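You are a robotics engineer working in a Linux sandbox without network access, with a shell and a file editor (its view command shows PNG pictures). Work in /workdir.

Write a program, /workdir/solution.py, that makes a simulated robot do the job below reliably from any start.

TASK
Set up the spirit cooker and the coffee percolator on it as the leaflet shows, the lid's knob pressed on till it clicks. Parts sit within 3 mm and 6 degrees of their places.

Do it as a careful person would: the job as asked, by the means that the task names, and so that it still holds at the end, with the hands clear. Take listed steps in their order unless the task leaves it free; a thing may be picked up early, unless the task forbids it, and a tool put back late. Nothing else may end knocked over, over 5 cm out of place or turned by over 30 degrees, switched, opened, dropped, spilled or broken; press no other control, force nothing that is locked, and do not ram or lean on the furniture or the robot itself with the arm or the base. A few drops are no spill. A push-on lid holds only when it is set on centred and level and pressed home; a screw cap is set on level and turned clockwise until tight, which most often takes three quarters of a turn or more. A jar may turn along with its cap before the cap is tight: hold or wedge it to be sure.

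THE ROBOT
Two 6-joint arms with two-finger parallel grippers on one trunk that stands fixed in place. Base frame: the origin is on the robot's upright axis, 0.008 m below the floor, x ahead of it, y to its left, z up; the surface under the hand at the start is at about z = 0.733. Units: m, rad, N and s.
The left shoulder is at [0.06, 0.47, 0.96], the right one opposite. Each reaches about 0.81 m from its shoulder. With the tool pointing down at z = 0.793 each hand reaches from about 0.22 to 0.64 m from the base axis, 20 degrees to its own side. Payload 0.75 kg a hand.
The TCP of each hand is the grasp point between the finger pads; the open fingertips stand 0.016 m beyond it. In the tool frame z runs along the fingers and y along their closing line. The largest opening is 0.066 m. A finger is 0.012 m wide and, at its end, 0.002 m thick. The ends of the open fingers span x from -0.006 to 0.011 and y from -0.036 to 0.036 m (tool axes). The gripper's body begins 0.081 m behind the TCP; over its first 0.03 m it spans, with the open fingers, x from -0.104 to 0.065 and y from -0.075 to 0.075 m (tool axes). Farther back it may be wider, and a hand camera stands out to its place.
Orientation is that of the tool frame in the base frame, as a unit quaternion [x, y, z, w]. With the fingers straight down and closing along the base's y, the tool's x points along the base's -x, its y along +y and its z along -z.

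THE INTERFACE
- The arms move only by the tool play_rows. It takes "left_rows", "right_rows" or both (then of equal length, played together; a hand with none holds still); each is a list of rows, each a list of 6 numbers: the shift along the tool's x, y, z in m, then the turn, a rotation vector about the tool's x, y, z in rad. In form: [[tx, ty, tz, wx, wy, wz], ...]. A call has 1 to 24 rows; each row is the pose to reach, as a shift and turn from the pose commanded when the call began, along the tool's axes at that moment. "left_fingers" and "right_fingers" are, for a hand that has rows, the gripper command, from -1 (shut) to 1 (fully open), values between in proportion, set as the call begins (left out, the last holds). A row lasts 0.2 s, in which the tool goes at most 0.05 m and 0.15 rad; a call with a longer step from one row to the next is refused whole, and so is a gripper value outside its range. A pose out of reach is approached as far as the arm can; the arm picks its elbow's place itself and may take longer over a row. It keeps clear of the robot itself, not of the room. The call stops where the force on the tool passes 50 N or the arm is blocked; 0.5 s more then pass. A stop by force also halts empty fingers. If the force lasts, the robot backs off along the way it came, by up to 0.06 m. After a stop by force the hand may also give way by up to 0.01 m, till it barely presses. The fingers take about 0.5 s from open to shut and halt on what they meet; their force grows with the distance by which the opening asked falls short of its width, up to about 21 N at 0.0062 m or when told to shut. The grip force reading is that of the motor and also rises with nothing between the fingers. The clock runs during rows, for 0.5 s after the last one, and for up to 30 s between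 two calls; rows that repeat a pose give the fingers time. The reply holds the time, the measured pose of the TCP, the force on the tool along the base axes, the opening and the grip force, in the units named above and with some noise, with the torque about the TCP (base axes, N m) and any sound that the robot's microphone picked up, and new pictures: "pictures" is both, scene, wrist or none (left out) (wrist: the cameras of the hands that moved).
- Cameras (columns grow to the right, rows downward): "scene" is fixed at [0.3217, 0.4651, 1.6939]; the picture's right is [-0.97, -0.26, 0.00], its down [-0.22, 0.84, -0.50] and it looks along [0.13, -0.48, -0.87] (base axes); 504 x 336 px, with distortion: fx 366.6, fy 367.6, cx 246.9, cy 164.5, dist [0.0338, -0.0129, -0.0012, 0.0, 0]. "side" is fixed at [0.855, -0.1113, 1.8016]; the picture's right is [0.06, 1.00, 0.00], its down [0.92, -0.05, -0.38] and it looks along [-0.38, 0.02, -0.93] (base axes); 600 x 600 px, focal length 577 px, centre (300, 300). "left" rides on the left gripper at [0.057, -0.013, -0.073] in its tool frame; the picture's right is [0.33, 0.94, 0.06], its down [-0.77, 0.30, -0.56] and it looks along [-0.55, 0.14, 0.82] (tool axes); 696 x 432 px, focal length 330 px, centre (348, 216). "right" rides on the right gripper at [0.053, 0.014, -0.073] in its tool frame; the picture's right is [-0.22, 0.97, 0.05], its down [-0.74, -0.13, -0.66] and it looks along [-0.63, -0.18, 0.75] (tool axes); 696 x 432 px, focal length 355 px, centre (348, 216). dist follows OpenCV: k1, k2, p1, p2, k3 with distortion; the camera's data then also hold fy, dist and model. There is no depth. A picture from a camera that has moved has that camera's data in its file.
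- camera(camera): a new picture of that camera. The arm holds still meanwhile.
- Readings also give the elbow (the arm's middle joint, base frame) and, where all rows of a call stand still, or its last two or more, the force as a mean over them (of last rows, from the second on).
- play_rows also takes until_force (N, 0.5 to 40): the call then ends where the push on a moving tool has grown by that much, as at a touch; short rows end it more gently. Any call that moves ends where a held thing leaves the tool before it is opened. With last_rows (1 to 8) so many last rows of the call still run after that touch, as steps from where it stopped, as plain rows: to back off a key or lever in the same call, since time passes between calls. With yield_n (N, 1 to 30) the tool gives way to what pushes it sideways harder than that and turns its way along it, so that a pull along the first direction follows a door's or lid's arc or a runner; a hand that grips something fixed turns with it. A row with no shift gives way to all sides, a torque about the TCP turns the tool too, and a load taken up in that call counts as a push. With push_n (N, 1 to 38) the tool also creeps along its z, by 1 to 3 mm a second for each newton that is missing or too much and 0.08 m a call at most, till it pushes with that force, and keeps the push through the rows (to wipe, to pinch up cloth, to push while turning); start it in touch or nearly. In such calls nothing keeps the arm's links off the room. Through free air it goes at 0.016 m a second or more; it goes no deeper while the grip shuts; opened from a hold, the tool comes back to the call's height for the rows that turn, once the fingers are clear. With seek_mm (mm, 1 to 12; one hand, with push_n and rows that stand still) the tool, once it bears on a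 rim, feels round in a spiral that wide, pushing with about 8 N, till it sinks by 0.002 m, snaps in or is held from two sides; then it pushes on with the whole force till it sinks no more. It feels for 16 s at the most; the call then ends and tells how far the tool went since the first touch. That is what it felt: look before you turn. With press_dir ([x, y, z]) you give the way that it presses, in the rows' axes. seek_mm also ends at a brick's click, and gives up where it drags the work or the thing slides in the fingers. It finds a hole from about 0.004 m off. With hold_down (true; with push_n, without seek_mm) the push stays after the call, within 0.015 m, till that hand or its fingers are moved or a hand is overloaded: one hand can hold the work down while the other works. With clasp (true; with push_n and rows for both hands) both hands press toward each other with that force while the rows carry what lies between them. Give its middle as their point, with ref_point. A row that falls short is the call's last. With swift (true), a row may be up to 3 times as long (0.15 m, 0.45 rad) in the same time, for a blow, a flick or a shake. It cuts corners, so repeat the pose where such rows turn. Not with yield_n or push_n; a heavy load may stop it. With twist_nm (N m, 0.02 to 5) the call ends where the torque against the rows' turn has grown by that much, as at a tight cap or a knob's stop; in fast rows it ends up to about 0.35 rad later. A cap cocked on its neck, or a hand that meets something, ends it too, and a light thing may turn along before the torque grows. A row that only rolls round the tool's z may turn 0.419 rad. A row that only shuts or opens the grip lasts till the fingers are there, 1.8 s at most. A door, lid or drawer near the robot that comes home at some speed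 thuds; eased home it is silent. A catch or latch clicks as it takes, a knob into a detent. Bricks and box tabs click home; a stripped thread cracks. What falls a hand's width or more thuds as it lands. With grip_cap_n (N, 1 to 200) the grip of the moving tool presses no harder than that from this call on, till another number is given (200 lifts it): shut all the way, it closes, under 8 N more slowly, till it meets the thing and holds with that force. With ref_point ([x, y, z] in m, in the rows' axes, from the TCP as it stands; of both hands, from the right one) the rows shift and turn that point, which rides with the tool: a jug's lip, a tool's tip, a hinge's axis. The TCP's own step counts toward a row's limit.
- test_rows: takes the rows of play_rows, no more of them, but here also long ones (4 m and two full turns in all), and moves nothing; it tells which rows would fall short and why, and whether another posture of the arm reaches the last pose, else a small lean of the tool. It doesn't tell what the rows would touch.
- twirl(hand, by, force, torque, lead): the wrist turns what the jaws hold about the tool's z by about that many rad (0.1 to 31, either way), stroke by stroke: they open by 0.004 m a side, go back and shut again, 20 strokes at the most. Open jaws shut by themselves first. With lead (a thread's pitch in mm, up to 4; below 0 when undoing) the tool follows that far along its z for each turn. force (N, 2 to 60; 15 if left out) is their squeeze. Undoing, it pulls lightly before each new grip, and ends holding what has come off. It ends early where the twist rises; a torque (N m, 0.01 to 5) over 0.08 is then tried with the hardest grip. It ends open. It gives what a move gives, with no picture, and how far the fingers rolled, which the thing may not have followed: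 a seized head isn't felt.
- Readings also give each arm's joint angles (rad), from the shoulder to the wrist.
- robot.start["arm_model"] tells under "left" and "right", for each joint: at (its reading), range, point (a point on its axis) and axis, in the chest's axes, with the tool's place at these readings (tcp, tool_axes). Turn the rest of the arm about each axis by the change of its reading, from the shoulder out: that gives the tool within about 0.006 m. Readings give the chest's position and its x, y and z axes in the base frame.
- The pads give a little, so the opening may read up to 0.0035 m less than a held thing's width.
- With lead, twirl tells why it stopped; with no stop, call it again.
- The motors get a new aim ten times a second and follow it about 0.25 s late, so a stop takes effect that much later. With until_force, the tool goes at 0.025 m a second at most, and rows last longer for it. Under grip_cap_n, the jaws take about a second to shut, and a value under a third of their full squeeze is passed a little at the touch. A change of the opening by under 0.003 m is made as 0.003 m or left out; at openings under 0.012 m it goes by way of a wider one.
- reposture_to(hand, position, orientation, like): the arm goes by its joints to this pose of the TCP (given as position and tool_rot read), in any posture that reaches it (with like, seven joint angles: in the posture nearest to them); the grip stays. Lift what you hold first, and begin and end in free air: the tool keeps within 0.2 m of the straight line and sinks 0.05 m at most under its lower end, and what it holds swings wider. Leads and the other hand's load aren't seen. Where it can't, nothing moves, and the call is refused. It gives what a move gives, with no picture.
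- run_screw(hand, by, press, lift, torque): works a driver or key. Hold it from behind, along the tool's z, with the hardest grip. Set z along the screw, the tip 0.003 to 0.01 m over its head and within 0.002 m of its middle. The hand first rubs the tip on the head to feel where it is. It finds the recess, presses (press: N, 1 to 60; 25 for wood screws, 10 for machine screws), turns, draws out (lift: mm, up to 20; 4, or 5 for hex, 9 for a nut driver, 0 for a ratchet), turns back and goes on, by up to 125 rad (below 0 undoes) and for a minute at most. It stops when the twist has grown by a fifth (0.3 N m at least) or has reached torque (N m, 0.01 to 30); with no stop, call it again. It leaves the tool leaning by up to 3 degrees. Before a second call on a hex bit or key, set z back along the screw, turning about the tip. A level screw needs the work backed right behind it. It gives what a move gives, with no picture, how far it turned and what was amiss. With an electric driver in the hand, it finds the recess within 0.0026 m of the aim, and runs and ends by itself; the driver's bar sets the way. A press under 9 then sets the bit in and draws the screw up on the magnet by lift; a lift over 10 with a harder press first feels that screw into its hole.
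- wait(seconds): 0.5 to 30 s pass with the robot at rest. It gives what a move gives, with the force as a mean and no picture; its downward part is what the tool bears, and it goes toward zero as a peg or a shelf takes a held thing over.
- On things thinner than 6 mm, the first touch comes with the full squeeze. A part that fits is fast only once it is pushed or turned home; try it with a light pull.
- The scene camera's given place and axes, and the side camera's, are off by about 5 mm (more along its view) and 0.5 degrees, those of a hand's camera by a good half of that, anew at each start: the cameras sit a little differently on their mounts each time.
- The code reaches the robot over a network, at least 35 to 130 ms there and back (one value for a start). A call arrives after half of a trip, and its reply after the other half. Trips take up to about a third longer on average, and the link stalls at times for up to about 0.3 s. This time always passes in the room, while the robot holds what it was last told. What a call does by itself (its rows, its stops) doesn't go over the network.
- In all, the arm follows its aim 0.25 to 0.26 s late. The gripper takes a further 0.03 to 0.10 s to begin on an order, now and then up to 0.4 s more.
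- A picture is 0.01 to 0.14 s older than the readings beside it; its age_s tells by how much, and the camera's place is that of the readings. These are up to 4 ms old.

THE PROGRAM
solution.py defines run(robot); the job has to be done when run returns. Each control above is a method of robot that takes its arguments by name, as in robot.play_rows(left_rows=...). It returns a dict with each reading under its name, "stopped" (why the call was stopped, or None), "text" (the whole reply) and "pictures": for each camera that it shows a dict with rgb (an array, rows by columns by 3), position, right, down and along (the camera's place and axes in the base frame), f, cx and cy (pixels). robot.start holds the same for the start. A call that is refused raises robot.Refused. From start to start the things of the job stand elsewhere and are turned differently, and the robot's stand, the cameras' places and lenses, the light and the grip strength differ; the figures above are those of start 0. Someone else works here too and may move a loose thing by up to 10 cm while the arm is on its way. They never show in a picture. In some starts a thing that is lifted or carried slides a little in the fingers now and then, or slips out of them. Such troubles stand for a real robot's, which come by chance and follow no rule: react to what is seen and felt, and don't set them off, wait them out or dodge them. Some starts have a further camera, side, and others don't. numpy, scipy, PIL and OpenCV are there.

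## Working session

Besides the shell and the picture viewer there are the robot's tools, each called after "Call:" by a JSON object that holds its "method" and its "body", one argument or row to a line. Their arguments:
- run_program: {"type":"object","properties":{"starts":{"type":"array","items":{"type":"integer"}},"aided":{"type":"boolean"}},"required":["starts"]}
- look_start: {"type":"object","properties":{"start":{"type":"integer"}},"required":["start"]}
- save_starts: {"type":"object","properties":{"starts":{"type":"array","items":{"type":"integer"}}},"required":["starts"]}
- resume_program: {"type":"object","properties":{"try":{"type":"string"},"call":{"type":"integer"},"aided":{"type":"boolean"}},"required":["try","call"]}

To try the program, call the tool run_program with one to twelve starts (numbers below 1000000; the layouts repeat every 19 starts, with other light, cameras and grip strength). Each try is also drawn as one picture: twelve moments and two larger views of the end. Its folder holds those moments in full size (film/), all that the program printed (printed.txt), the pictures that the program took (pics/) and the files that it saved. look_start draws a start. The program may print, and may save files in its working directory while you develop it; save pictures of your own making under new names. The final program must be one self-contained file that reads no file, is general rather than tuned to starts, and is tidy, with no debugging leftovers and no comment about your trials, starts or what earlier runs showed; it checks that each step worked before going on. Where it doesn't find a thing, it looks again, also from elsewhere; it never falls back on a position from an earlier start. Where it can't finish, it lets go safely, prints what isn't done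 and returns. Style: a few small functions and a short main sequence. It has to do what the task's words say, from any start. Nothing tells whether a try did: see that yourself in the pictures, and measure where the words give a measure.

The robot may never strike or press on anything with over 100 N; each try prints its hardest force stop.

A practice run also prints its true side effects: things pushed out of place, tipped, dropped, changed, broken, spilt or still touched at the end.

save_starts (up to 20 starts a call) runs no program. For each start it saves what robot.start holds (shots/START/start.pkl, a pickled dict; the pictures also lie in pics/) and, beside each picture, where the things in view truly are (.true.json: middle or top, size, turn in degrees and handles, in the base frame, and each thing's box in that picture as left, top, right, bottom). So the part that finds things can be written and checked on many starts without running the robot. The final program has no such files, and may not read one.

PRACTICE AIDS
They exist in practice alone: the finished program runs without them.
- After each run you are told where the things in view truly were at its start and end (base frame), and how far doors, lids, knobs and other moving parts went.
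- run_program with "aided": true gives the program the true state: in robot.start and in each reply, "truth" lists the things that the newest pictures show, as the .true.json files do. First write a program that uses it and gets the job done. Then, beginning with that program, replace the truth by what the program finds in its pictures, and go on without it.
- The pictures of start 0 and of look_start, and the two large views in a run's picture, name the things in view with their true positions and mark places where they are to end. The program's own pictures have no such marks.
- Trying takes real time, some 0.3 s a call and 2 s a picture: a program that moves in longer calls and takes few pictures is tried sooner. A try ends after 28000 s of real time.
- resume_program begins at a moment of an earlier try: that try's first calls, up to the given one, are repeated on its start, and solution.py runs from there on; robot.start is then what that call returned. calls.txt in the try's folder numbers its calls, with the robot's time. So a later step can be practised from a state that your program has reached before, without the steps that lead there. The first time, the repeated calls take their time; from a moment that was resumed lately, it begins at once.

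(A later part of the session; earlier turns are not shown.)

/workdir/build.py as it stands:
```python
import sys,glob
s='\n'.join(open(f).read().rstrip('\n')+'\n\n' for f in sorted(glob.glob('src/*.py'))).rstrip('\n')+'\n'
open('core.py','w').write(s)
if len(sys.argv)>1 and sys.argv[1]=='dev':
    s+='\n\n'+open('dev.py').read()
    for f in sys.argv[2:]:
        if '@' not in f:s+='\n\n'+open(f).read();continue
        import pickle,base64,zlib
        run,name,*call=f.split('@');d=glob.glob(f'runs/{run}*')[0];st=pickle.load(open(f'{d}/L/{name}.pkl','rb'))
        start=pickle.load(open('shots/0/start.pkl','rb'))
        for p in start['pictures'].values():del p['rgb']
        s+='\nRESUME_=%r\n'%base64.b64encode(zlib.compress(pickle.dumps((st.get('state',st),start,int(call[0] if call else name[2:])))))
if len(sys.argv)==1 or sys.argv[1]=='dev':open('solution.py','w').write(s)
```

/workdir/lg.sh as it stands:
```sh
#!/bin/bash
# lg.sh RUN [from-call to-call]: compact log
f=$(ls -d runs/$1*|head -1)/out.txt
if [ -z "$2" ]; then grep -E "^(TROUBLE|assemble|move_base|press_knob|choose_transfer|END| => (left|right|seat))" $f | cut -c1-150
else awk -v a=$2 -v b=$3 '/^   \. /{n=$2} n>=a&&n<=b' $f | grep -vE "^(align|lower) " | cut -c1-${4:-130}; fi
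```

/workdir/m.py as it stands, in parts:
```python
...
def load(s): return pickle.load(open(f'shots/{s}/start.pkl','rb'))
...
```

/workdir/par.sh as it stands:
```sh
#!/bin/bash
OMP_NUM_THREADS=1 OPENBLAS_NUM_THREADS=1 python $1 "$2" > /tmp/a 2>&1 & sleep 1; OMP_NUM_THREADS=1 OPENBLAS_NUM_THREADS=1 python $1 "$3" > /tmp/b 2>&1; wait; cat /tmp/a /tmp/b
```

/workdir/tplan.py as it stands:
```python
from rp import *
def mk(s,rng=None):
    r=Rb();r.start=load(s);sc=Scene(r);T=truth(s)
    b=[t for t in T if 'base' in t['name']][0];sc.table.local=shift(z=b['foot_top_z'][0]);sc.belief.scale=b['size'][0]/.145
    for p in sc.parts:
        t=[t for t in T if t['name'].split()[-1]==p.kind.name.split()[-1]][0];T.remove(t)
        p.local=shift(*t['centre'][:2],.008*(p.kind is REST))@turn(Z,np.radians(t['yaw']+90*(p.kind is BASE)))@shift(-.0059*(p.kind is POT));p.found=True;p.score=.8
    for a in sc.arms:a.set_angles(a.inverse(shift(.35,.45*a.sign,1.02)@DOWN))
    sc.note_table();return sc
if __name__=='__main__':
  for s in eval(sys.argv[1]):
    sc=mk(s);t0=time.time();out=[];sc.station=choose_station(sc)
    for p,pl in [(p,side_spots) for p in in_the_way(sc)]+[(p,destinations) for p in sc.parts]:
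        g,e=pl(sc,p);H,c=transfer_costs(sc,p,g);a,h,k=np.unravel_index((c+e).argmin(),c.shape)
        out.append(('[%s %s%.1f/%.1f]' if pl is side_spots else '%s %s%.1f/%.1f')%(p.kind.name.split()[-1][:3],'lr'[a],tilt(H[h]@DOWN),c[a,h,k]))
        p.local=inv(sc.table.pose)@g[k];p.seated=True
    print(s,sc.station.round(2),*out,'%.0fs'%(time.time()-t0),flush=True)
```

View /workdir/v/a.png

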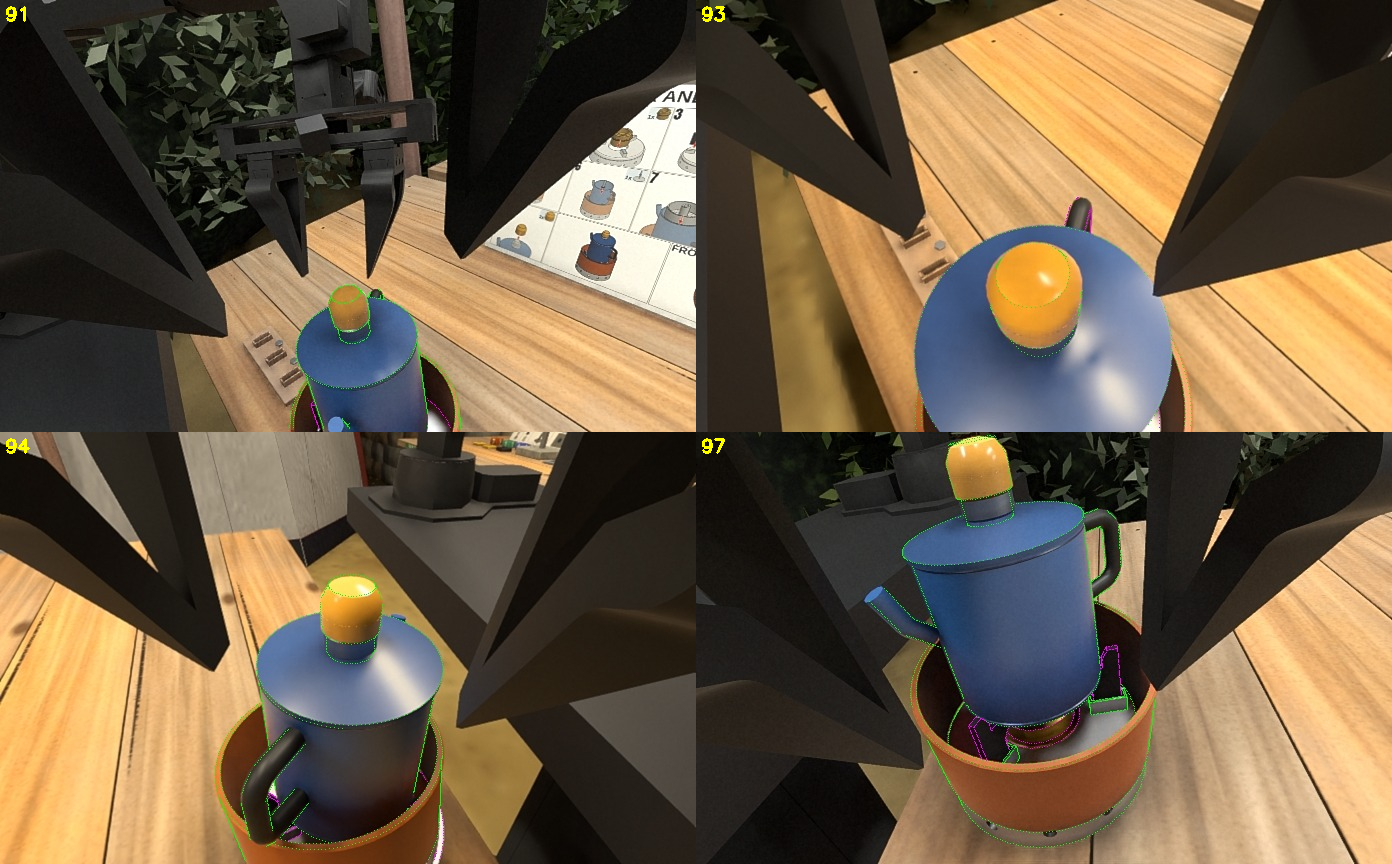

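```bash
cd /workdir && python - <<'E'
import pickle
for n in (85,88,90,91,92,93,94,95,96,97,98,100,105,110,115,120,125):
    T=pickle.load(open(f'runs/025_start45/L/{n:03d}.pkl','rb'))['truth']
    print(n,[(t['name'].split()[-1],t['centre'],t['yaw'],t['tilt']) for t in T if t['name'].split()[-1] in('shield','base','pot')])
E
grep -n "heard" runs/025_start45/out.txt | cut -c1-140; ./lg.sh 025_start45 904 990 130 | grep -v "^   \. " | grep -E "look|pot6|shield|=>|TROUB" | cut -c1-110 | tail -50
```

```text
85 [('base', [0.337, 0.014, 0.746], 44.0, 0), ('shield', [0.336, 0.014, 0.783], 85.0, 0), ('pot', [0.341, 0.018, 0.846], 46.0, 0)]
88 [('base', [0.337, 0.014, 0.746], 44.0, 0), ('shield', [0.336, 0.014, 0.783], 85.0, 0), ('pot', [0.341, 0.018, 0.846], 46.0, 0)]
90 [('base', [0.337, 0.014, 0.746], 44.0, 0), ('shield', [0.336, 0.014, 0.783], 85.0, 0), ('pot', [0.341, 0.018, 0.846], 46.0, 0)]
91 [('base', [0.337, 0.014, 0.746], 44.0, 0), ('shield', [0.336, 0.014, 0.783], 85.0, 0), ('pot', [0.341, 0.018, 0.846], 46.0, 0)]
92 [('base', [0.337, 0.014, 0.746], 44.0, 0), ('shield', [0.336, 0.014, 0.783], 85.0, 0), ('pot', [0.341, 0.018, 0.846], 46.0, 0)]
93 [('base', [0.337, 0.014, 0.746], 44.0, 0), ('shield', [0.336, 0.014, 0.783], 85.0, 0), ('pot', [0.341, 0.018, 0.846], 46.0, 0)]
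94 [('base', [0.336, 0.011, 0.746], 45.0, 0), ('shield', [0.342, 0.004, 0.786], 110.0, 8), ('pot', [0.341, 0.017, 0.846], 46.0, 0)]
95 [('base', [0.336, 0.011, 0.746], 45.0, 0), ('shield', [0.342, 0.004, 0.786], 110.0, 8), ('pot', [0.341, 0.017, 0.846], 46.0, 0)]
96 [('base', [0.336, 0.011, 0.746], 45.0, 0), ('shield', [0.342, 0.004, 0.786], 110.0, 8), ('pot', [0.341, 0.017, 0.846], 46.0, 0)]
97 [('base', [0.336, 0.011, 0.746], 45.0, 0), ('shield', [0.342, 0.004, 0.786], 110.0, 8), ('pot', [0.341, 0.017, 0.846], 46.0, 0)]
98 [('base', [0.336, 0.011, 0.746], 45.0, 0), ('shield', [0.342, 0.004, 0.786], 110.0, 8), ('pot', [0.341, 0.017, 0.846], 46.0, 0)]
100 [('base', [0.336, 0.011, 0.746], 45.0, 0), ('shield', [0.342, 0.005, 0.786], 110.0, 7), ('pot', [0.34, 0.017, 0.846], 45.0, 0)]
105 [('base', [0.336, 0.011, 0.746], 45.0, 0), ('shield', [0.342, 0.005, 0.786], 110.0, 7), ('pot', [0.34, 0.017, 0.846], 45.0, 0)]
110 [('base', [0.336, 0.011, 0.746], 45.0, 0), ('shield', [0.342, 0.005, 0.786], 110.0, 7), ('pot', [0.339, 0.016, 0.846], 45.0, 0)]
115 [('base', [0.336, 0.011, 0.746], 45.0, 0), ('shield', [0.342, 0.005, 0.786], 109.0, 7), ('pot', [0.527, -0.168, 0.769], 14.0, 0)]
120 [('base', [0.333, 0.011, 0.746], 45.0, 0), ('shield', [0.334, 0.011, 0.783], 112.0, 0), ('pot', [0.527, -0.168, 0.769], 14.0, 0)]
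125 [('base', [0.333, 0.011, 0.746], 45.0, 0), ('shield', [0.334, 0.011, 0.783], 112.0, 0), ('pot', [0.339, 0.015, 0.871], 44.0, 0)]
1382:   . 664 764.2 l 1 [335.3, 8.1, 953.2] [6.5, -5.4, 29.2] w 0.0 S-15.5 heard: snap
  look 121 right call 908 0.1s scale 1.0207 table 0.7199 missing []
      pot6 ok 0.86/696 step[-2.5, 0.2, 0.3] 0.1deg d[1.0, -1.0, 0.0] tilt 0/0
 => align [1.7, -0.1, 2.2] rot [-9.0, -3.0, 7.0]
  look 122 right call 911 0.0s scale 1.0207 table 0.7199 missing []
      pot6 ok 0.81/815 step[-0.6, 0.2, 0.3] 0.1deg d[0.0, -1.0, 0.0] tilt 0/0
 => align [1.4, -0.6, 0.6] rot [-2.0, 2.0, 6.0]
 => lower [-1.4, 0.2, -1.5] rot [5.0, 5.0, -6.0]
 => align [-0.9, 0.6, -1.6] rot [2.0, 3.0, 0.0]
 => right lean 0.00 0.0s
  look 123 right call 926 0.1s scale 1.0209 table 0.7199 missing []
      shield5 ok 0.78/272 step[0.6, 1.4, -0.0] 0.2deg d[-0.0, -1.0, 0.0] tilt 0/0
      pot6 ok 0.83/798 step[-0.9, -1.3, -1.8] 1.2deg d[-1.0, -2.0, -0.0] tilt 1/1
 => align [0.9, -1.6, -2.0] rot [10.0, -1.0, 5.0]
  look 124 left call 933 0.3s scale 1.0210 table 0.7198 missing []
      shield5 ok 0.66/802 step[-0.2, -0.5, -0.3] 0.3deg d[-1.0, -1.0, 0.0] tilt 0/0
      pot6 ok 0.79/1237 MOVED step[0.7, 0.8, 0.8] 1.9deg d[-0.0, -1.0, 0.0] tilt 1/0
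  look 125 right call 934 0.2s scale 1.0210 table 0.7198 missing []
      shield5 ok 0.82/297 step[0.2, 0.3, -0.1] 0.2deg d[-1.0, -1.0, 0.0] tilt 0/0
      pot6 ok 0.82/803 step[-0.4, -0.9, -0.5] 1.5deg d[0.0, -2.0, -0.0] tilt 0/0
 => align [-0.0, 0.5, 1.5] rot [-3.0, 1.0, -2.0]
 => lower [0.1, -0.9, 0.9] rot [5.0, 1.0, -0.0]
  look 126 right call 963 0.2s scale 1.0210 table 0.7198 missing []
      shield5 ok 0.84/349 step[0.0, 0.2, -0.2] 0.2deg d[-1.0, -1.0, 0.0] tilt 0/0
      pot6 ok 0.89/791 step[-2.6, 1.7, -0.1] 1.1deg d[-1.0, -2.0, 2.0] tilt 1/0
  look 127 left call 964 0.3s scale 1.0210 table 0.7198 missing []
      shield5 ok 0.63/818 step[0.1, -0.5, -0.3] 0.5deg d[-1.0, -1.0, 0.0] tilt 0/0
      pot6 ok 0.75/1256 step[0.7, 0.3, -1.9] 0.6deg d[-0.0, -2.0, 0.0] tilt 0/0
  look 128 left call 969 0.2s scale 1.0211 table 0.7198 missing []
      shield5 ok 0.77/892 step[0.1, -0.1, -0.8] 0.4deg d[-1.0, -1.0, 0.0] tilt 0/0
      pot6 ok 0.79/1519 step[-0.5, 0.3, 0.1] 0.1deg d[-1.0, -2.0, 0.0] tilt 0/0
  look 129 right call 972 0.2s scale 1.0212 table 0.7197 missing []
      shield5 ok 0.76/1055 step[-0.2, 0.4, -0.3] 0.3deg d[-1.0, -1.0, 0.0] tilt 0/0
      pot6 ok 0.78/1574 step[0.1, -0.3, 0.1] 0.3deg d[-0.0, -1.0, 0.0] tilt 0/0
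TROUBLE in assemble the pot does not sit right
 => left lean 0.00 0.1s
  look 130 left call 985 0.2s scale 1.0213 table 0.7197 missing []
      shield5 ok 0.61/447 step[-0.0, -0.3, -0.4] 0.4deg d[-1.0, -1.0, 0.0] tilt 0/0
      pot6 ok 0.82/1852 step[0.2, 0.4, 0.1] 0.1deg d[-0.0, -1.0, 0.0] tilt 0/0
 => align [-0.8, -2.9, 1.2] rot [-5.0, -2.0, 4.0]
  look 131 left call 988 0.2s scale 1.0213 table 0.7197 missing []
      shield5 ok 0.72/367 step[0.1, -0.2, -0.4] 0.4deg d[-1.0, -1.0, 0.0] tilt 0/0
      pot6 ok 0.82/1946 step[0.1, 0.4, 0.2] 0.1deg d[-0.0, -1.0, 0.0] tilt 0/0
 => align [-0.2, -0.4, -1.7] rot [-2.0, 5.0, 4.0]
```

```bash
cd /workdir
./par.sh tplan.py "[2,5]" "[17,18]"; python build.py dev
```

```text
2 [0.36 0.  ] [bas r0.0/0.1] bas r0.3/1.2 bur l0.0/2.0 res l0.0/1.5 res l0.1/3.6 res l0.2/1.1 shi l0.0/0.2 pot r0.6/2.6 ste r0.2/1.6 bas r0.1/1.7 lid r0.4/1.6 kno l0.2/2.0 10s
5 [0.4  0.03] bas r0.1/0.7 bur l0.0/2.1 res l0.0/1.4 res l0.0/3.1 res l0.2/1.0 shi l0.0/0.2 pot r0.3/0.9 ste r0.4/3.1 bas r0.3/3.0 lid r0.4/1.5 kno r0.4/2.5 11s
17 [ 0.34 -0.05] bas r0.0/0.2 bur l0.2/2.6 res l0.2/3.1 res l0.0/0.9 res l0.4/2.1 shi r0.0/0.2 pot r0.5/4.1 ste r0.0/1.2 bas r0.0/1.6 lid r0.0/0.7 kno r0.3/2.3 12s
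18 [ 0.36 -0.01] [bur r0.0/0.0] bas r0.2/0.8 bur r0.0/1.9 res l0.1/3.9 res l0.0/0.6 res l0.3/1.3 shi l0.0/0.2 pot r0.0/0.0 ste r0.2/1.8 bas r0.1/1.5 lid r0.1/0.8 kno r0.1/1.8 10s
```

Call:
{"method": "run_program", "body": {
  "starts": [54,55,56,57,58,59,60,61,62,74,75,78],
  "aided": true
}}

```text
start 54: the program ran to its end; ended at 1123 s after 890 calls; force stops 0; side effects: none; picture: runs/027_start54/film.png
truly, at the start (base frame, m): spirit cooker base middle [0.526, -0.016, 0.758], turned -82.0 degrees; brass spirit burner middle [0.418, 0.029, 0.754], turned -112.0 degrees; pot rest middle [0.34, 0.308, 0.765], turned 0.0 degrees; pot rest middle [0.365, 0.231, 0.765], turned 4.0 degrees; pot rest middle [0.35, 0.184, 0.765], turned 11.0 degrees; orange wind shield middle [0.61, -0.24, 0.765], turned -128.0 degrees; blue percolator pot middle [0.579, 0.244, 0.781], turned -7.0 degrees; percolator stem middle [0.356, -0.117, 0.776], turned -84.0 degrees; percolator basket middle [0.409, -0.212, 0.752], turned 98.0 degrees; percolator lid middle [0.444, -0.399, 0.75], turned 176.0 degrees; amber lid knob middle [0.473, -0.137, 0.744], turned 92.0 degrees
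truly, at the end (base frame, m): spirit cooker base middle [0.386, 0.015, 0.758], turned -106.0 degrees; brass spirit burner middle [0.387, 0.015, 0.767], turned -11.0 degrees; pot rest middle [0.376, 0.057, 0.796], turned 104.0 degrees; pot rest middle [0.355, -0.015, 0.796], turned -136.0 degrees; pot rest middle [0.428, 0.003, 0.796], turned -17.0 degrees; orange wind shield middle [0.386, 0.014, 0.794], turned -78.0 degrees; blue percolator pot middle [0.393, 0.015, 0.856], turned 15.0 degrees; percolator stem middle [0.386, 0.014, 0.856], turned -98.0 degrees; percolator basket middle [0.386, 0.014, 0.879], turned 127.0 degrees; percolator lid middle [0.386, 0.014, 0.915], turned 0.0 degrees; amber lid knob middle [0.386, 0.014, 0.937], turned 35.0 degrees
the left arm was stopped: stopped in row 4 (left hand): the held thing left the tool; the commanded pose is now the measured one
the burner is not where it was
the pot does not sit right

start 55: the program ran to its end; ended at 975 s after 798 calls; force stops 0; side effects: none; picture: runs/027_start55/film.png
truly, at the start (base frame, m): spirit cooker base middle [0.368, -0.137, 0.754], turned -87.0 degrees; brass spirit burner middle [0.419, 0.116, 0.751], turned -74.0 degrees; pot rest middle [0.318, 0.161, 0.762], turned 14.0 degrees; pot rest middle [0.325, 0.14, 0.762], turned 12.0 degrees; pot rest middle [0.337, 0.098, 0.762], turned -1.0 degrees; orange wind shield middle [0.597, -0.29, 0.762], turned -74.0 degrees; blue percolator pot middle [0.541, -0.032, 0.777], turned 178.0 degrees; percolator stem middle [0.422, -0.256, 0.772], turned 109.0 degrees; percolator basket middle [0.523, -0.47, 0.749], turned 37.0 degrees; percolator lid middle [0.325, -0.479, 0.747], turned 167.0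 degrees; amber lid knob middle [0.602, -0.165, 0.741], turned 157.0 degrees
truly, at the end (base frame, m): spirit cooker base middle [0.339, -0.053, 0.754], turned -33.0 degrees; brass spirit burner middle [0.34, -0.053, 0.764], turned -143.0 degrees; pot rest middle [0.298, -0.051, 0.791], turned 177.0 degrees; pot rest middle [0.362, -0.018, 0.791], turned 57.0 degrees; pot rest middle [0.359, -0.09, 0.791], turned -63.0 degrees; orange wind shield middle [0.339, -0.053, 0.79], turned -100.0 degrees; blue percolator pot middle [0.339, -0.047, 0.849], turned 87.0 degrees; percolator stem middle [0.34, -0.053, 0.849], turned 107.0 degrees; percolator basket middle [0.34, -0.053, 0.871], turned 76.0 degrees; percolator lid middle [0.34, -0.053, 0.905], turned -169.0 degrees; amber lid knob middle [0.34, -0.053, 0.927], turned -92.0 degrees
the wind shield does not sit right
the pot rest does not sit right

start 56: the program ran to its end; ended at 852 s after 750 calls; force stops 0; side effects: none; picture: runs/027_start56/film.png
truly, at the start (base frame, m): spirit cooker base middle [0.494, -0.006, 0.759], turned -175.0 degrees; brass spirit burner middle [0.33, -0.04, 0.755], turned -81.0 degrees; pot rest middle [0.328, 0.242, 0.767], turned 3.0 degrees; pot rest middle [0.325, 0.221, 0.767], turned 4.0 degrees; pot rest middle [0.304, 0.143, 0.767], turned -20.0 degrees; orange wind shield middle [0.55, 0.198, 0.767], turned -69.0 degrees; blue percolator pot middle [0.564, -0.3, 0.782], turned 29.0 degrees; percolator stem middle [0.31, -0.15, 0.778], turned -164.0 degrees; percolator basket middle [0.3, -0.374, 0.753], turned 63.0 degrees; percolator lid middle [0.417, -0.472, 0.752], turned -28.0 degrees; amber lid knob middle [0.372, -0.256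, 0.746], turned 116.0 degrees
truly, at the end (base frame, m): spirit cooker base middle [0.319, -0.002, 0.759], turned 155.0 degrees; brass spirit burner middle [0.32, -0.002, 0.769], turned -64.0 degrees; pot rest middle [0.363, 0.002, 0.798], turned 5.0 degrees; pot rest middle [0.295, 0.033, 0.798], turned 126.0 degrees; pot rest middle [0.301, -0.042, 0.798], turned -115.0 degrees; orange wind shield middle [0.319, -0.002, 0.796], turned -91.0 degrees; blue percolator pot middle [0.324, 0.001, 0.858], turned 35.0 degrees; percolator stem middle [0.319, -0.001, 0.857], turned -131.0 degrees; percolator basket middle [0.319, -0.001, 0.881], turned 82.0 degrees; percolator lid middle [0.319, -0.002, 0.917], turned 34.0 degrees; amber lid knob middle [0.319, -0.002, 0.939], turned 120.0 degrees

start 57: the program ran to its end; ended at 1068 s after 891 calls; force stops 0; side effects: none; picture: runs/027_start57/film.png
truly, at the start (base frame, m): spirit cooker base middle [0.6, -0.064, 0.759], turned -32.0 degrees; brass spirit burner middle [0.416, 0.038, 0.755], turned -22.0 degrees; pot rest middle [0.423, 0.244, 0.766], turned 9.0 degrees; pot rest middle [0.414, 0.199, 0.766], turned -1.0 degrees; pot rest middle [0.417, 0.148, 0.766], turned -7.0 degrees; orange wind shield middle [0.621, 0.243, 0.766], turned -41.0 degrees; blue percolator pot middle [0.458, -0.283, 0.782], turned 153.0 degrees; percolator stem middle [0.728, -0.421, 0.778], turned 7.0 degrees; percolator basket middle [0.388, -0.44, 0.753], turned 11.0 degrees; percolator lid middle [0.517, -0.441, 0.751], turned -142.0 degrees; amber lid knob middle [0.418, -0.087, 0.745], turned -93.0 degrees
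truly, at the end (base frame, m): spirit cooker base middle [0.456, 0.023, 0.759], turned -17.0 degrees; brass spirit burner middle [0.456, 0.022, 0.768], turned 11.0 degrees; pot rest middle [0.413, 0.013, 0.798], turned -167.0 degrees; pot rest middle [0.468, 0.065, 0.798], turned 74.0 degrees; pot rest middle [0.486, -0.01, 0.798], turned -47.0 degrees; orange wind shield middle [0.456, 0.023, 0.796], turned -85.0 degrees; blue percolator pot middle [0.454, 0.028, 0.859], turned 102.0 degrees; percolator stem middle [0.456, 0.023, 0.859], turned 64.0 degrees; percolator basket middle [0.456, 0.023, 0.883], turned -171.0 degrees; percolator lid middle [0.456, 0.023, 0.919], turned 120.0 degrees; amber lid knob middle [0.456, 0.023, 0.942], turned -154.0 degrees
the basket does not sit right

start 58: the program ran to its end; ended at 876 s after 726 calls; force stops 0; side effects: none; picture: runs/027_start58/film.png
truly, at the start (base frame, m): spirit cooker base middle [0.543, -0.134, 0.754], turned -56.0 degrees; brass spirit burner middle [0.316, -0.51, 0.75], turned -86.0 degrees; pot rest middle [0.285, 0.13, 0.762], turned 20.0 degrees; pot rest middle [0.31, 0.065, 0.762], turned 7.0 degrees; pot rest middle [0.296, 0.016, 0.762], turned -10.0 degrees; orange wind shield middle [0.525, -0.479, 0.762], turned -171.0 degrees; blue percolator pot middle [0.544, 0.165, 0.778], turned 58.0 degrees; percolator stem middle [0.35, -0.339, 0.773], turned 4.0 degrees; percolator basket middle [0.342, -0.086, 0.748], turned -49.0 degrees; percolator lid middle [0.445, -0.644, 0.747], turned -139.0 degrees; amber lid knob middle [0.477, -0.329, 0.74], turned -64.0 degrees; leaflet middle [0.792, -0.197, 0.863], turned -88.0 degrees
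truly, at the end (base frame, m): spirit cooker base middle [0.391, -0.051, 0.754], turned -2.0 degrees; brass spirit burner middle [0.392, -0.051, 0.764], turned -49.0 degrees; pot rest middle [0.392, -0.006, 0.793], turned 88.0 degrees; pot rest middle [0.352, -0.072, 0.793], turned -152.0 degrees; pot rest middle [0.429, -0.074, 0.793], turned -32.0 degrees; orange wind shield middle [0.392, -0.051, 0.792], turned -112.0 degrees; blue percolator pot middle [0.397, -0.051, 0.855], turned -1.0 degrees; percolator stem middle [0.392, -0.05, 0.854], turned 16.0 degrees; percolator basket middle [0.392, -0.05, 0.878], turned -36.0 degrees; percolator lid middle [0.391, -0.051, 0.914], turned -51.0 degrees; amber lid knob middle [0.391, -0.051, 0.938], turned -23.0 degrees
the pot is not where it was

start 59: the program ran to its end; ended at 833 s after 664 calls; force stops 0; side effects: none; picture: runs/027_start59/film.png
truly, at the start (base frame, m): spirit cooker base middle [0.534, -0.02, 0.744], turned -159.0 degrees; brass spirit burner middle [0.435, 0.434, 0.74], turned -101.0 degrees; pot rest middle [0.32, 0.311, 0.751], turned 12.0 degrees; pot rest middle [0.331, 0.283, 0.751], turned 6.0 degrees; pot rest middle [0.322, 0.262, 0.751], turned 6.0 degrees; orange wind shield middle [0.51, 0.247, 0.751], turned -61.0 degrees; blue percolator pot middle [0.64, -0.208, 0.766], turned -105.0 degrees; percolator stem middle [0.485, -0.243, 0.762], turned -134.0 degrees; percolator basket middle [0.353, -0.041, 0.738], turned -127.0 degrees; percolator lid middle [0.684, -0.381, 0.737], turned 48.0 degrees; amber lid knob middle [0.364, 0.14, 0.73], turned 101.0 degrees
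truly, at the end (base frame, m): spirit cooker base middle [0.36, 0.006, 0.744], turned -179.0 degrees; brass spirit burner middle [0.36, 0.006, 0.753], turned -122.0 degrees; pot rest middle [0.396, 0.028, 0.781], turned 30.0 degrees; pot rest middle [0.323, 0.027, 0.781], turned 152.0 degrees; pot rest middle [0.36, -0.035, 0.781], turned -89.0 degrees; orange wind shield middle [0.359, 0.007, 0.779], turned -43.0 degrees; blue percolator pot middle [0.362, 0.001, 0.839], turned -59.0 degrees; percolator stem middle [0.36, 0.007, 0.839], turned -103.0 degrees; percolator basket middle [0.359, 0.007, 0.862], turned -171.0 degrees; percolator lid middle [0.359, 0.005, 0.896], turned -11.0 degrees; amber lid knob middle [0.359, 0.005, 0.918], turned -134.0 degrees

start 60: the program ran to its end; ended at 791 s after 629 calls; force stops 0; side effects: none; picture: runs/027_start60/film.png
truly, at the start (base frame, m): spirit cooker base middle [0.548, -0.121, 0.753], turned -4.0 degrees; brass spirit burner middle [0.397, -0.463, 0.749], turned 136.0 degrees; pot rest middle [0.287, 0.185, 0.76], turned -8.0 degrees; pot rest middle [0.287, 0.146, 0.76], turned -2.0 degrees; pot rest middle [0.288, 0.078, 0.76], turned 3.0 degrees; orange wind shield middle [0.564, -0.46, 0.76], turned -56.0 degrees; blue percolator pot middle [0.578, 0.114, 0.775], turned 35.0 degrees; percolator stem middle [0.326, -0.25, 0.771], turned 61.0 degrees; percolator basket middle [0.361, -0.071, 0.747], turned 37.0 degrees; percolator lid middle [0.476, -0.305, 0.746], turned -22.0 degrees; amber lid knob middle [0.276, 0.033, 0.739], turned 38.0 degrees
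truly, at the end (base frame, m): spirit cooker base middle [0.368, -0.05, 0.753], turned -30.0 degrees; brass spirit burner middle [0.369, -0.05, 0.762], turned -161.0 degrees; pot rest middle [0.326, -0.051, 0.79], turned -180.0 degrees; pot rest middle [0.389, -0.014, 0.79], turned 60.0 degrees; pot rest middle [0.39, -0.087, 0.79], turned -60.0 degrees; orange wind shield middle [0.368, -0.05, 0.788], turned -81.0 degrees; blue percolator pot middle [0.373, -0.053, 0.849], turned -29.0 degrees; percolator stem middle [0.37, -0.05, 0.848], turned 83.0 degrees; percolator basket middle [0.369, -0.05, 0.871], turned -34.0 degrees; percolator lid middle [0.368, -0.052, 0.906], turned 11.0 degrees; amber lid knob middle [0.368, -0.052, 0.928], turned 48.0 degrees

start 61: the program ran to its end; ended at 948 s after 774 calls; force stops 0; side effects: none; picture: runs/027_start61/film.png
truly, at the start (base frame, m): spirit cooker base middle [0.475, -0.078, 0.754], turned 54.0 degrees; brass spirit burner middle [0.311, -0.188, 0.75], turned 88.0 degrees; pot rest middle [0.356, 0.257, 0.762], turned 0.0 degrees; pot rest middle [0.353, 0.206, 0.762], turned -14.0 degrees; pot rest middle [0.346, 0.169, 0.762], turned -5.0 degrees; orange wind shield middle [0.543, -0.291, 0.762], turned 89.0 degrees; blue percolator pot middle [0.533, 0.106, 0.778], turned 9.0 degrees; percolator stem middle [0.337, -0.297, 0.773], turned -119.0 degrees; percolator basket middle [0.365, -0.39, 0.748], turned -73.0 degrees; percolator lid middle [0.417, -0.552, 0.747], turned -58.0 degrees; amber lid knob middle [0.322, -0.036, 0.74], turned 54.0 degrees; leaflet middle [0.815, -0.144, 0.866], turned -99.0 degrees
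truly, at the end (base frame, m): spirit cooker base middle [0.345, -0.008, 0.754], turned 63.0 degrees; brass spirit burner middle [0.345, -0.008, 0.764], turned 62.0 degrees; pot rest middle [0.382, 0.017, 0.793], turned 33.0 degrees; pot rest middle [0.348, -0.052, 0.793], turned -87.0 degrees; pot rest middle [0.305, 0.013, 0.793], turned 154.0 degrees; orange wind shield middle [0.345, -0.008, 0.791], turned 149.0 degrees; blue percolator pot middle [0.347, -0.001, 0.854], turned 64.0 degrees; percolator stem middle [0.345, -0.007, 0.854], turned -84.0 degrees; percolator basket middle [0.345, -0.007, 0.878], turned 36.0 degrees; percolator lid middle [0.345, -0.007, 0.914], turned 16.0 degrees; amber lid knob middle [0.345, -0.007, 0.937], turned 43.0 degrees
the wind shield does not sit right

start 62: the program ran to its end; ended at 857 s after 726 calls; force stops 0; side effects: none; picture: runs/027_start62/film.png
truly, at the start (base frame, m): spirit cooker base middle [0.508, -0.029, 0.755], turned 110.0 degrees; brass spirit burner middle [0.273, 0.093, 0.751], turned 62.0 degrees; pot rest middle [0.296, 0.238, 0.762], turned -8.0 degrees; pot rest middle [0.286, 0.204, 0.762], turned 0.0 degrees; pot rest middle [0.293, 0.182, 0.762], turned 0.0 degrees; orange wind shield middle [0.472, 0.197, 0.762], turned 28.0 degrees; blue percolator pot middle [0.514, -0.221, 0.777], turned -172.0 degrees; percolator stem middle [0.365, -0.115, 0.773], turned 91.0 degrees; percolator basket middle [0.355, -0.45, 0.749], turned -91.0 degrees; percolator lid middle [0.479, -0.418, 0.748], turned 8.0 degrees; amber lid knob middle [0.351, -0.197, 0.741], turned -15.0 degrees
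truly, at the end (base frame, m): spirit cooker base middle [0.402, 0.033, 0.755], turned 106.0 degrees; brass spirit burner middle [0.402, 0.033, 0.764], turned -23.0 degrees; pot rest middle [0.361, 0.023, 0.792], turned -165.0 degrees; pot rest middle [0.412, 0.074, 0.792], turned 75.0 degrees; pot rest middle [0.432, 0.003, 0.792], turned -44.0 degrees; orange wind shield middle [0.402, 0.032, 0.79], turned -34.0 degrees; blue percolator pot middle [0.398, 0.03, 0.85], turned -135.0 degrees; percolator stem middle [0.402, 0.032, 0.85], turned 47.0 degrees; percolator basket middle [0.402, 0.032, 0.873], turned 44.0 degrees; percolator lid middle [0.401, 0.034, 0.907], turned -93.0 degrees; amber lid knob middle [0.401, 0.034, 0.929], turned -143.0 degrees

start 74: the program ran to its end; ended at 799 s after 633 calls; force stops 0; side effects: none; picture: runs/027_start74/film.png
truly, at the start (base frame, m): spirit cooker base middle [0.368, -0.137, 0.754], turned -87.0 degrees; brass spirit burner middle [0.419, 0.116, 0.751], turned -74.0 degrees; pot rest middle [0.318, 0.161, 0.762], turned 14.0 degrees; pot rest middle [0.325, 0.14, 0.762], turned 12.0 degrees; pot rest middle [0.337, 0.098, 0.762], turned -1.0 degrees; orange wind shield middle [0.597, -0.29, 0.762], turned -74.0 degrees; blue percolator pot middle [0.541, -0.032, 0.777], turned 178.0 degrees; percolator stem middle [0.422, -0.256, 0.772], turned 109.0 degrees; percolator basket middle [0.523, -0.47, 0.749], turned 37.0 degrees; percolator lid middle [0.325, -0.479, 0.747], turned 167.0 degrees; amber lid knob middle [0.602, -0.165, 0.741], turned 157.0 degrees
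truly, at the end (base frame, m): spirit cooker base middle [0.338, -0.054, 0.754], turned -29.0 degrees; brass spirit burner middle [0.338, -0.054, 0.764], turned -126.0 degrees; pot rest middle [0.297, -0.055, 0.791], turned -179.0 degrees; pot rest middle [0.359, -0.017, 0.791], turned 61.0 degrees; pot rest middle [0.36, -0.09, 0.791], turned -59.0 degrees; orange wind shield middle [0.338, -0.054, 0.79], turned 38.0 degrees; blue percolator pot middle [0.339, -0.049, 0.849], turned 90.0 degrees; percolator stem middle [0.337, -0.055, 0.849], turned 141.0 degrees; percolator lid middle [0.339, -0.055, 0.905], turned -148.0 degrees; amber lid knob middle [0.339, -0.055, 0.927], turned -87.0 degrees

start 75: the program ran to its end; ended at 762 s after 666 calls; force stops 0; side effects: none; picture: runs/027_start75/film.png
truly, at the start (base frame, m): spirit cooker base middle [0.494, -0.006, 0.759], turned -175.0 degrees; brass spirit burner middle [0.33, -0.04, 0.755], turned -81.0 degrees; pot rest middle [0.328, 0.242, 0.767], turned 3.0 degrees; pot rest middle [0.325, 0.221, 0.767], turned 4.0 degrees; pot rest middle [0.304, 0.143, 0.767], turned -20.0 degrees; orange wind shield middle [0.55, 0.198, 0.767], turned -69.0 degrees; blue percolator pot middle [0.564, -0.3, 0.782], turned 29.0 degrees; percolator stem middle [0.31, -0.15, 0.778], turned -164.0 degrees; percolator basket middle [0.3, -0.374, 0.753], turned 63.0 degrees; percolator lid middle [0.417, -0.472, 0.752], turned -28.0 degrees; amber lid knob middle [0.372, -0.256, 0.746], turned 116.0 degrees
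truly, at the end (base frame, m): spirit cooker base middle [0.323, -0.002, 0.759], turned 164.0 degrees; brass spirit burner middle [0.323, -0.003, 0.769], turned -58.0 degrees; pot rest middle [0.293, 0.029, 0.798], turned 134.0 degrees; pot rest middle [0.365, 0.009, 0.798], turned 14.0 degrees; pot rest middle [0.312, -0.045, 0.798], turned -105.0 degrees; orange wind shield middle [0.323, -0.002, 0.796], turned -82.0 degrees; blue percolator pot middle [0.327, 0.003, 0.858], turned 45.0 degrees; percolator stem middle [0.323, -0.002, 0.857], turned -126.0 degrees; percolator basket middle [0.323, -0.002, 0.881], turned -151.0 degrees; percolator lid middle [0.323, -0.002, 0.917], turned 26.0 degrees; amber lid knob middle [0.323, -0.002, 0.939], turned 120.0 degrees

start 78: the program ran to its end; ended at 930 s after 733 calls; force stops 0; side effects: none; picture: runs/027_start78/film.png
truly, at the start (base frame, m): spirit cooker base middle [0.534, -0.02, 0.744], turned -159.0 degrees; brass spirit burner middle [0.435, 0.434, 0.74], turned -101.0 degrees; pot rest middle [0.32, 0.31, 0.751], turned 12.0 degrees; pot rest middle [0.331, 0.283, 0.751], turned 6.0 degrees; pot rest middle [0.322, 0.262, 0.751], turned 6.0 degrees; orange wind shield middle [0.51, 0.247, 0.751], turned -61.0 degrees; blue percolator pot middle [0.64, -0.208, 0.766], turned -105.0 degrees; percolator stem middle [0.485, -0.244, 0.762], turned -134.0 degrees; percolator basket middle [0.353, -0.041, 0.738], turned -127.0 degrees; percolator lid middle [0.683, -0.381, 0.737], turned 48.0 degrees; amber lid knob middle [0.364, 0.14, 0.73], turned 101.0 degrees
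truly, at the end (base frame, m): spirit cooker base middle [0.356, 0.005, 0.744], turned -175.0 degrees; brass spirit burner middle [0.356, 0.005, 0.753], turned -117.0 degrees; pot rest middle [0.391, 0.03, 0.781], turned 35.0 degrees; pot rest middle [0.317, 0.023, 0.781], turned 155.0 degrees; pot rest middle [0.359, -0.037, 0.781], turned -85.0 degrees; orange wind shield middle [0.355, 0.005, 0.779], turned -46.0 degrees; blue percolator pot middle [0.358, -0.001, 0.839], turned -55.0 degrees; percolator stem middle [0.354, 0.004, 0.839], turned -99.0 degrees; percolator basket middle [0.354, 0.005, 0.862], turned -83.0 degrees; percolator lid middle [0.354, 0.004, 0.896], turned 3.0 degrees; amber lid knob middle [0.354, 0.004, 0.918], turned -144.0 degrees
```

```bash
cd /workdir && cp -r src old/src027 && cat > tr.sh <<'E'
#!/bin/bash
# tr.sh 'glob': context of each trouble
for d in runs/$1; do grep -n -E "^TROUBLE in (assemble|move_base|press_knob|set_aside|survey)|^(assemble|set_aside|move_base|press_knob|inspect)" $d/out.txt | awk -v d=$d 'BEGIN{printf "%s:",d} {sub(/^[0-9]+:/,""); gsub(/assemble /,""); gsub(/ call /,"@"); gsub(/pot rest/,"rest"); gsub(/wind /,""); printf " %s;",substr($0,1,50)} END{print ""}'; done
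E
chmod +x tr.sh; ./tr.sh '027*'
```

```text
runs/027_start54: move_base base@83; set_aside burner@83; burner@165; TROUBLE in the left arm was stopped: stopped in ro; burner@195; TROUBLE in the burner is not where it was; burner@213; rest@258; rest@302; rest@349; shield@399; pot@448; inspect pot@506; inspect pot@551; TROUBLE in the pot does not sit right; pot@569; inspect pot@629; stem@637; basket@700; lid@753; knob@797; press_knob knob@846; inspect pot@882;
runs/027_start55: move_base base@27; burner@57; rest@110; rest@184; rest@237; shield@289; inspect shield@337; TROUBLE in the shield does not sit right; inspect rest@355; set_aside shield@370; rest@411; shield@456; pot@499; inspect pot@543; stem@551; basket@609; lid@664; knob@712; press_knob knob@761; inspect pot@791;
runs/027_start56: move_base base@24; set_aside burner@24; burner@76; rest@129; rest@176; rest@250; shield@304; pot@352; stem@408; inspect pot@468; basket@526; lid@595; knob@659; press_knob knob@704; inspect pot@739;
runs/027_start57: move_base base@48; set_aside burner@48; burner@112; rest@153; rest@195; rest@237; shield@317; pot@374; stem@429; basket@508; inspect basket@569; TROUBLE in the basket does not sit right; basket@584; lid@643; knob@693; press_knob knob@754; inspect pot@801; inspect pot@836; inspect pot@882;
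runs/027_start58: move_base base@27; set_aside basket@27; burner@82; rest@122; rest@166; rest@222; shield@267; pot@318; TROUBLE in the pot is not where it was; pot@334; inspect pot@385; stem@395; basket@461; lid@524; inspect lid@588; knob@596; press_knob knob@643; inspect pot@681; inspect pot@718;
runs/027_start59: move_base base@32; set_aside basket@32; burner@97; rest@134; rest@186; rest@239; shield@301; pot@344; stem@408; basket@470; lid@522; knob@569; press_knob knob@618; inspect pot@656;
runs/027_start60: move_base base@22; set_aside basket@22; burner@91; rest@134; rest@192; rest@237; shield@285; pot@329; stem@379; basket@437; lid@493; knob@538; press_knob knob@584; inspect pot@621;
runs/027_start61: move_base base@17; set_aside knob@17; burner@84; rest@120; rest@166; rest@210; shield@259; pot@319; inspect shield@361; set_aside pot@377; shield@412; pot@469; stem@528; basket@596; lid@643; knob@683; press_knob knob@730; inspect pot@764;
runs/027_start62: move_base base@17; burner@45; rest@88; rest@140; rest@214; shield@272; pot@319; stem@360; basket@425; lid@489; inspect lid@530; knob@570; press_knob knob@607; inspect pot@638; inspect pot@677; inspect pot@717;
runs/027_start74: move_base base@31; burner@57; rest@104; rest@159; rest@202; shield@275; pot@337; stem@383; basket@438; lid@499; knob@548; press_knob knob@591; inspect pot@623;
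runs/027_start75: move_base base@19; set_aside burner@19; burner@90; rest@133; rest@186; rest@241; shield@300; pot@352; stem@409; basket@472; lid@530; knob@585; press_knob knob@624; inspect pot@657;
runs/027_start78: move_base base@33; set_aside basket@33; burner@97; rest@152; rest@201; rest@272; shield@328; pot@379; stem@426; basket@494; lid@560; knob@621; press_knob knob@681; inspect pot@726;
```

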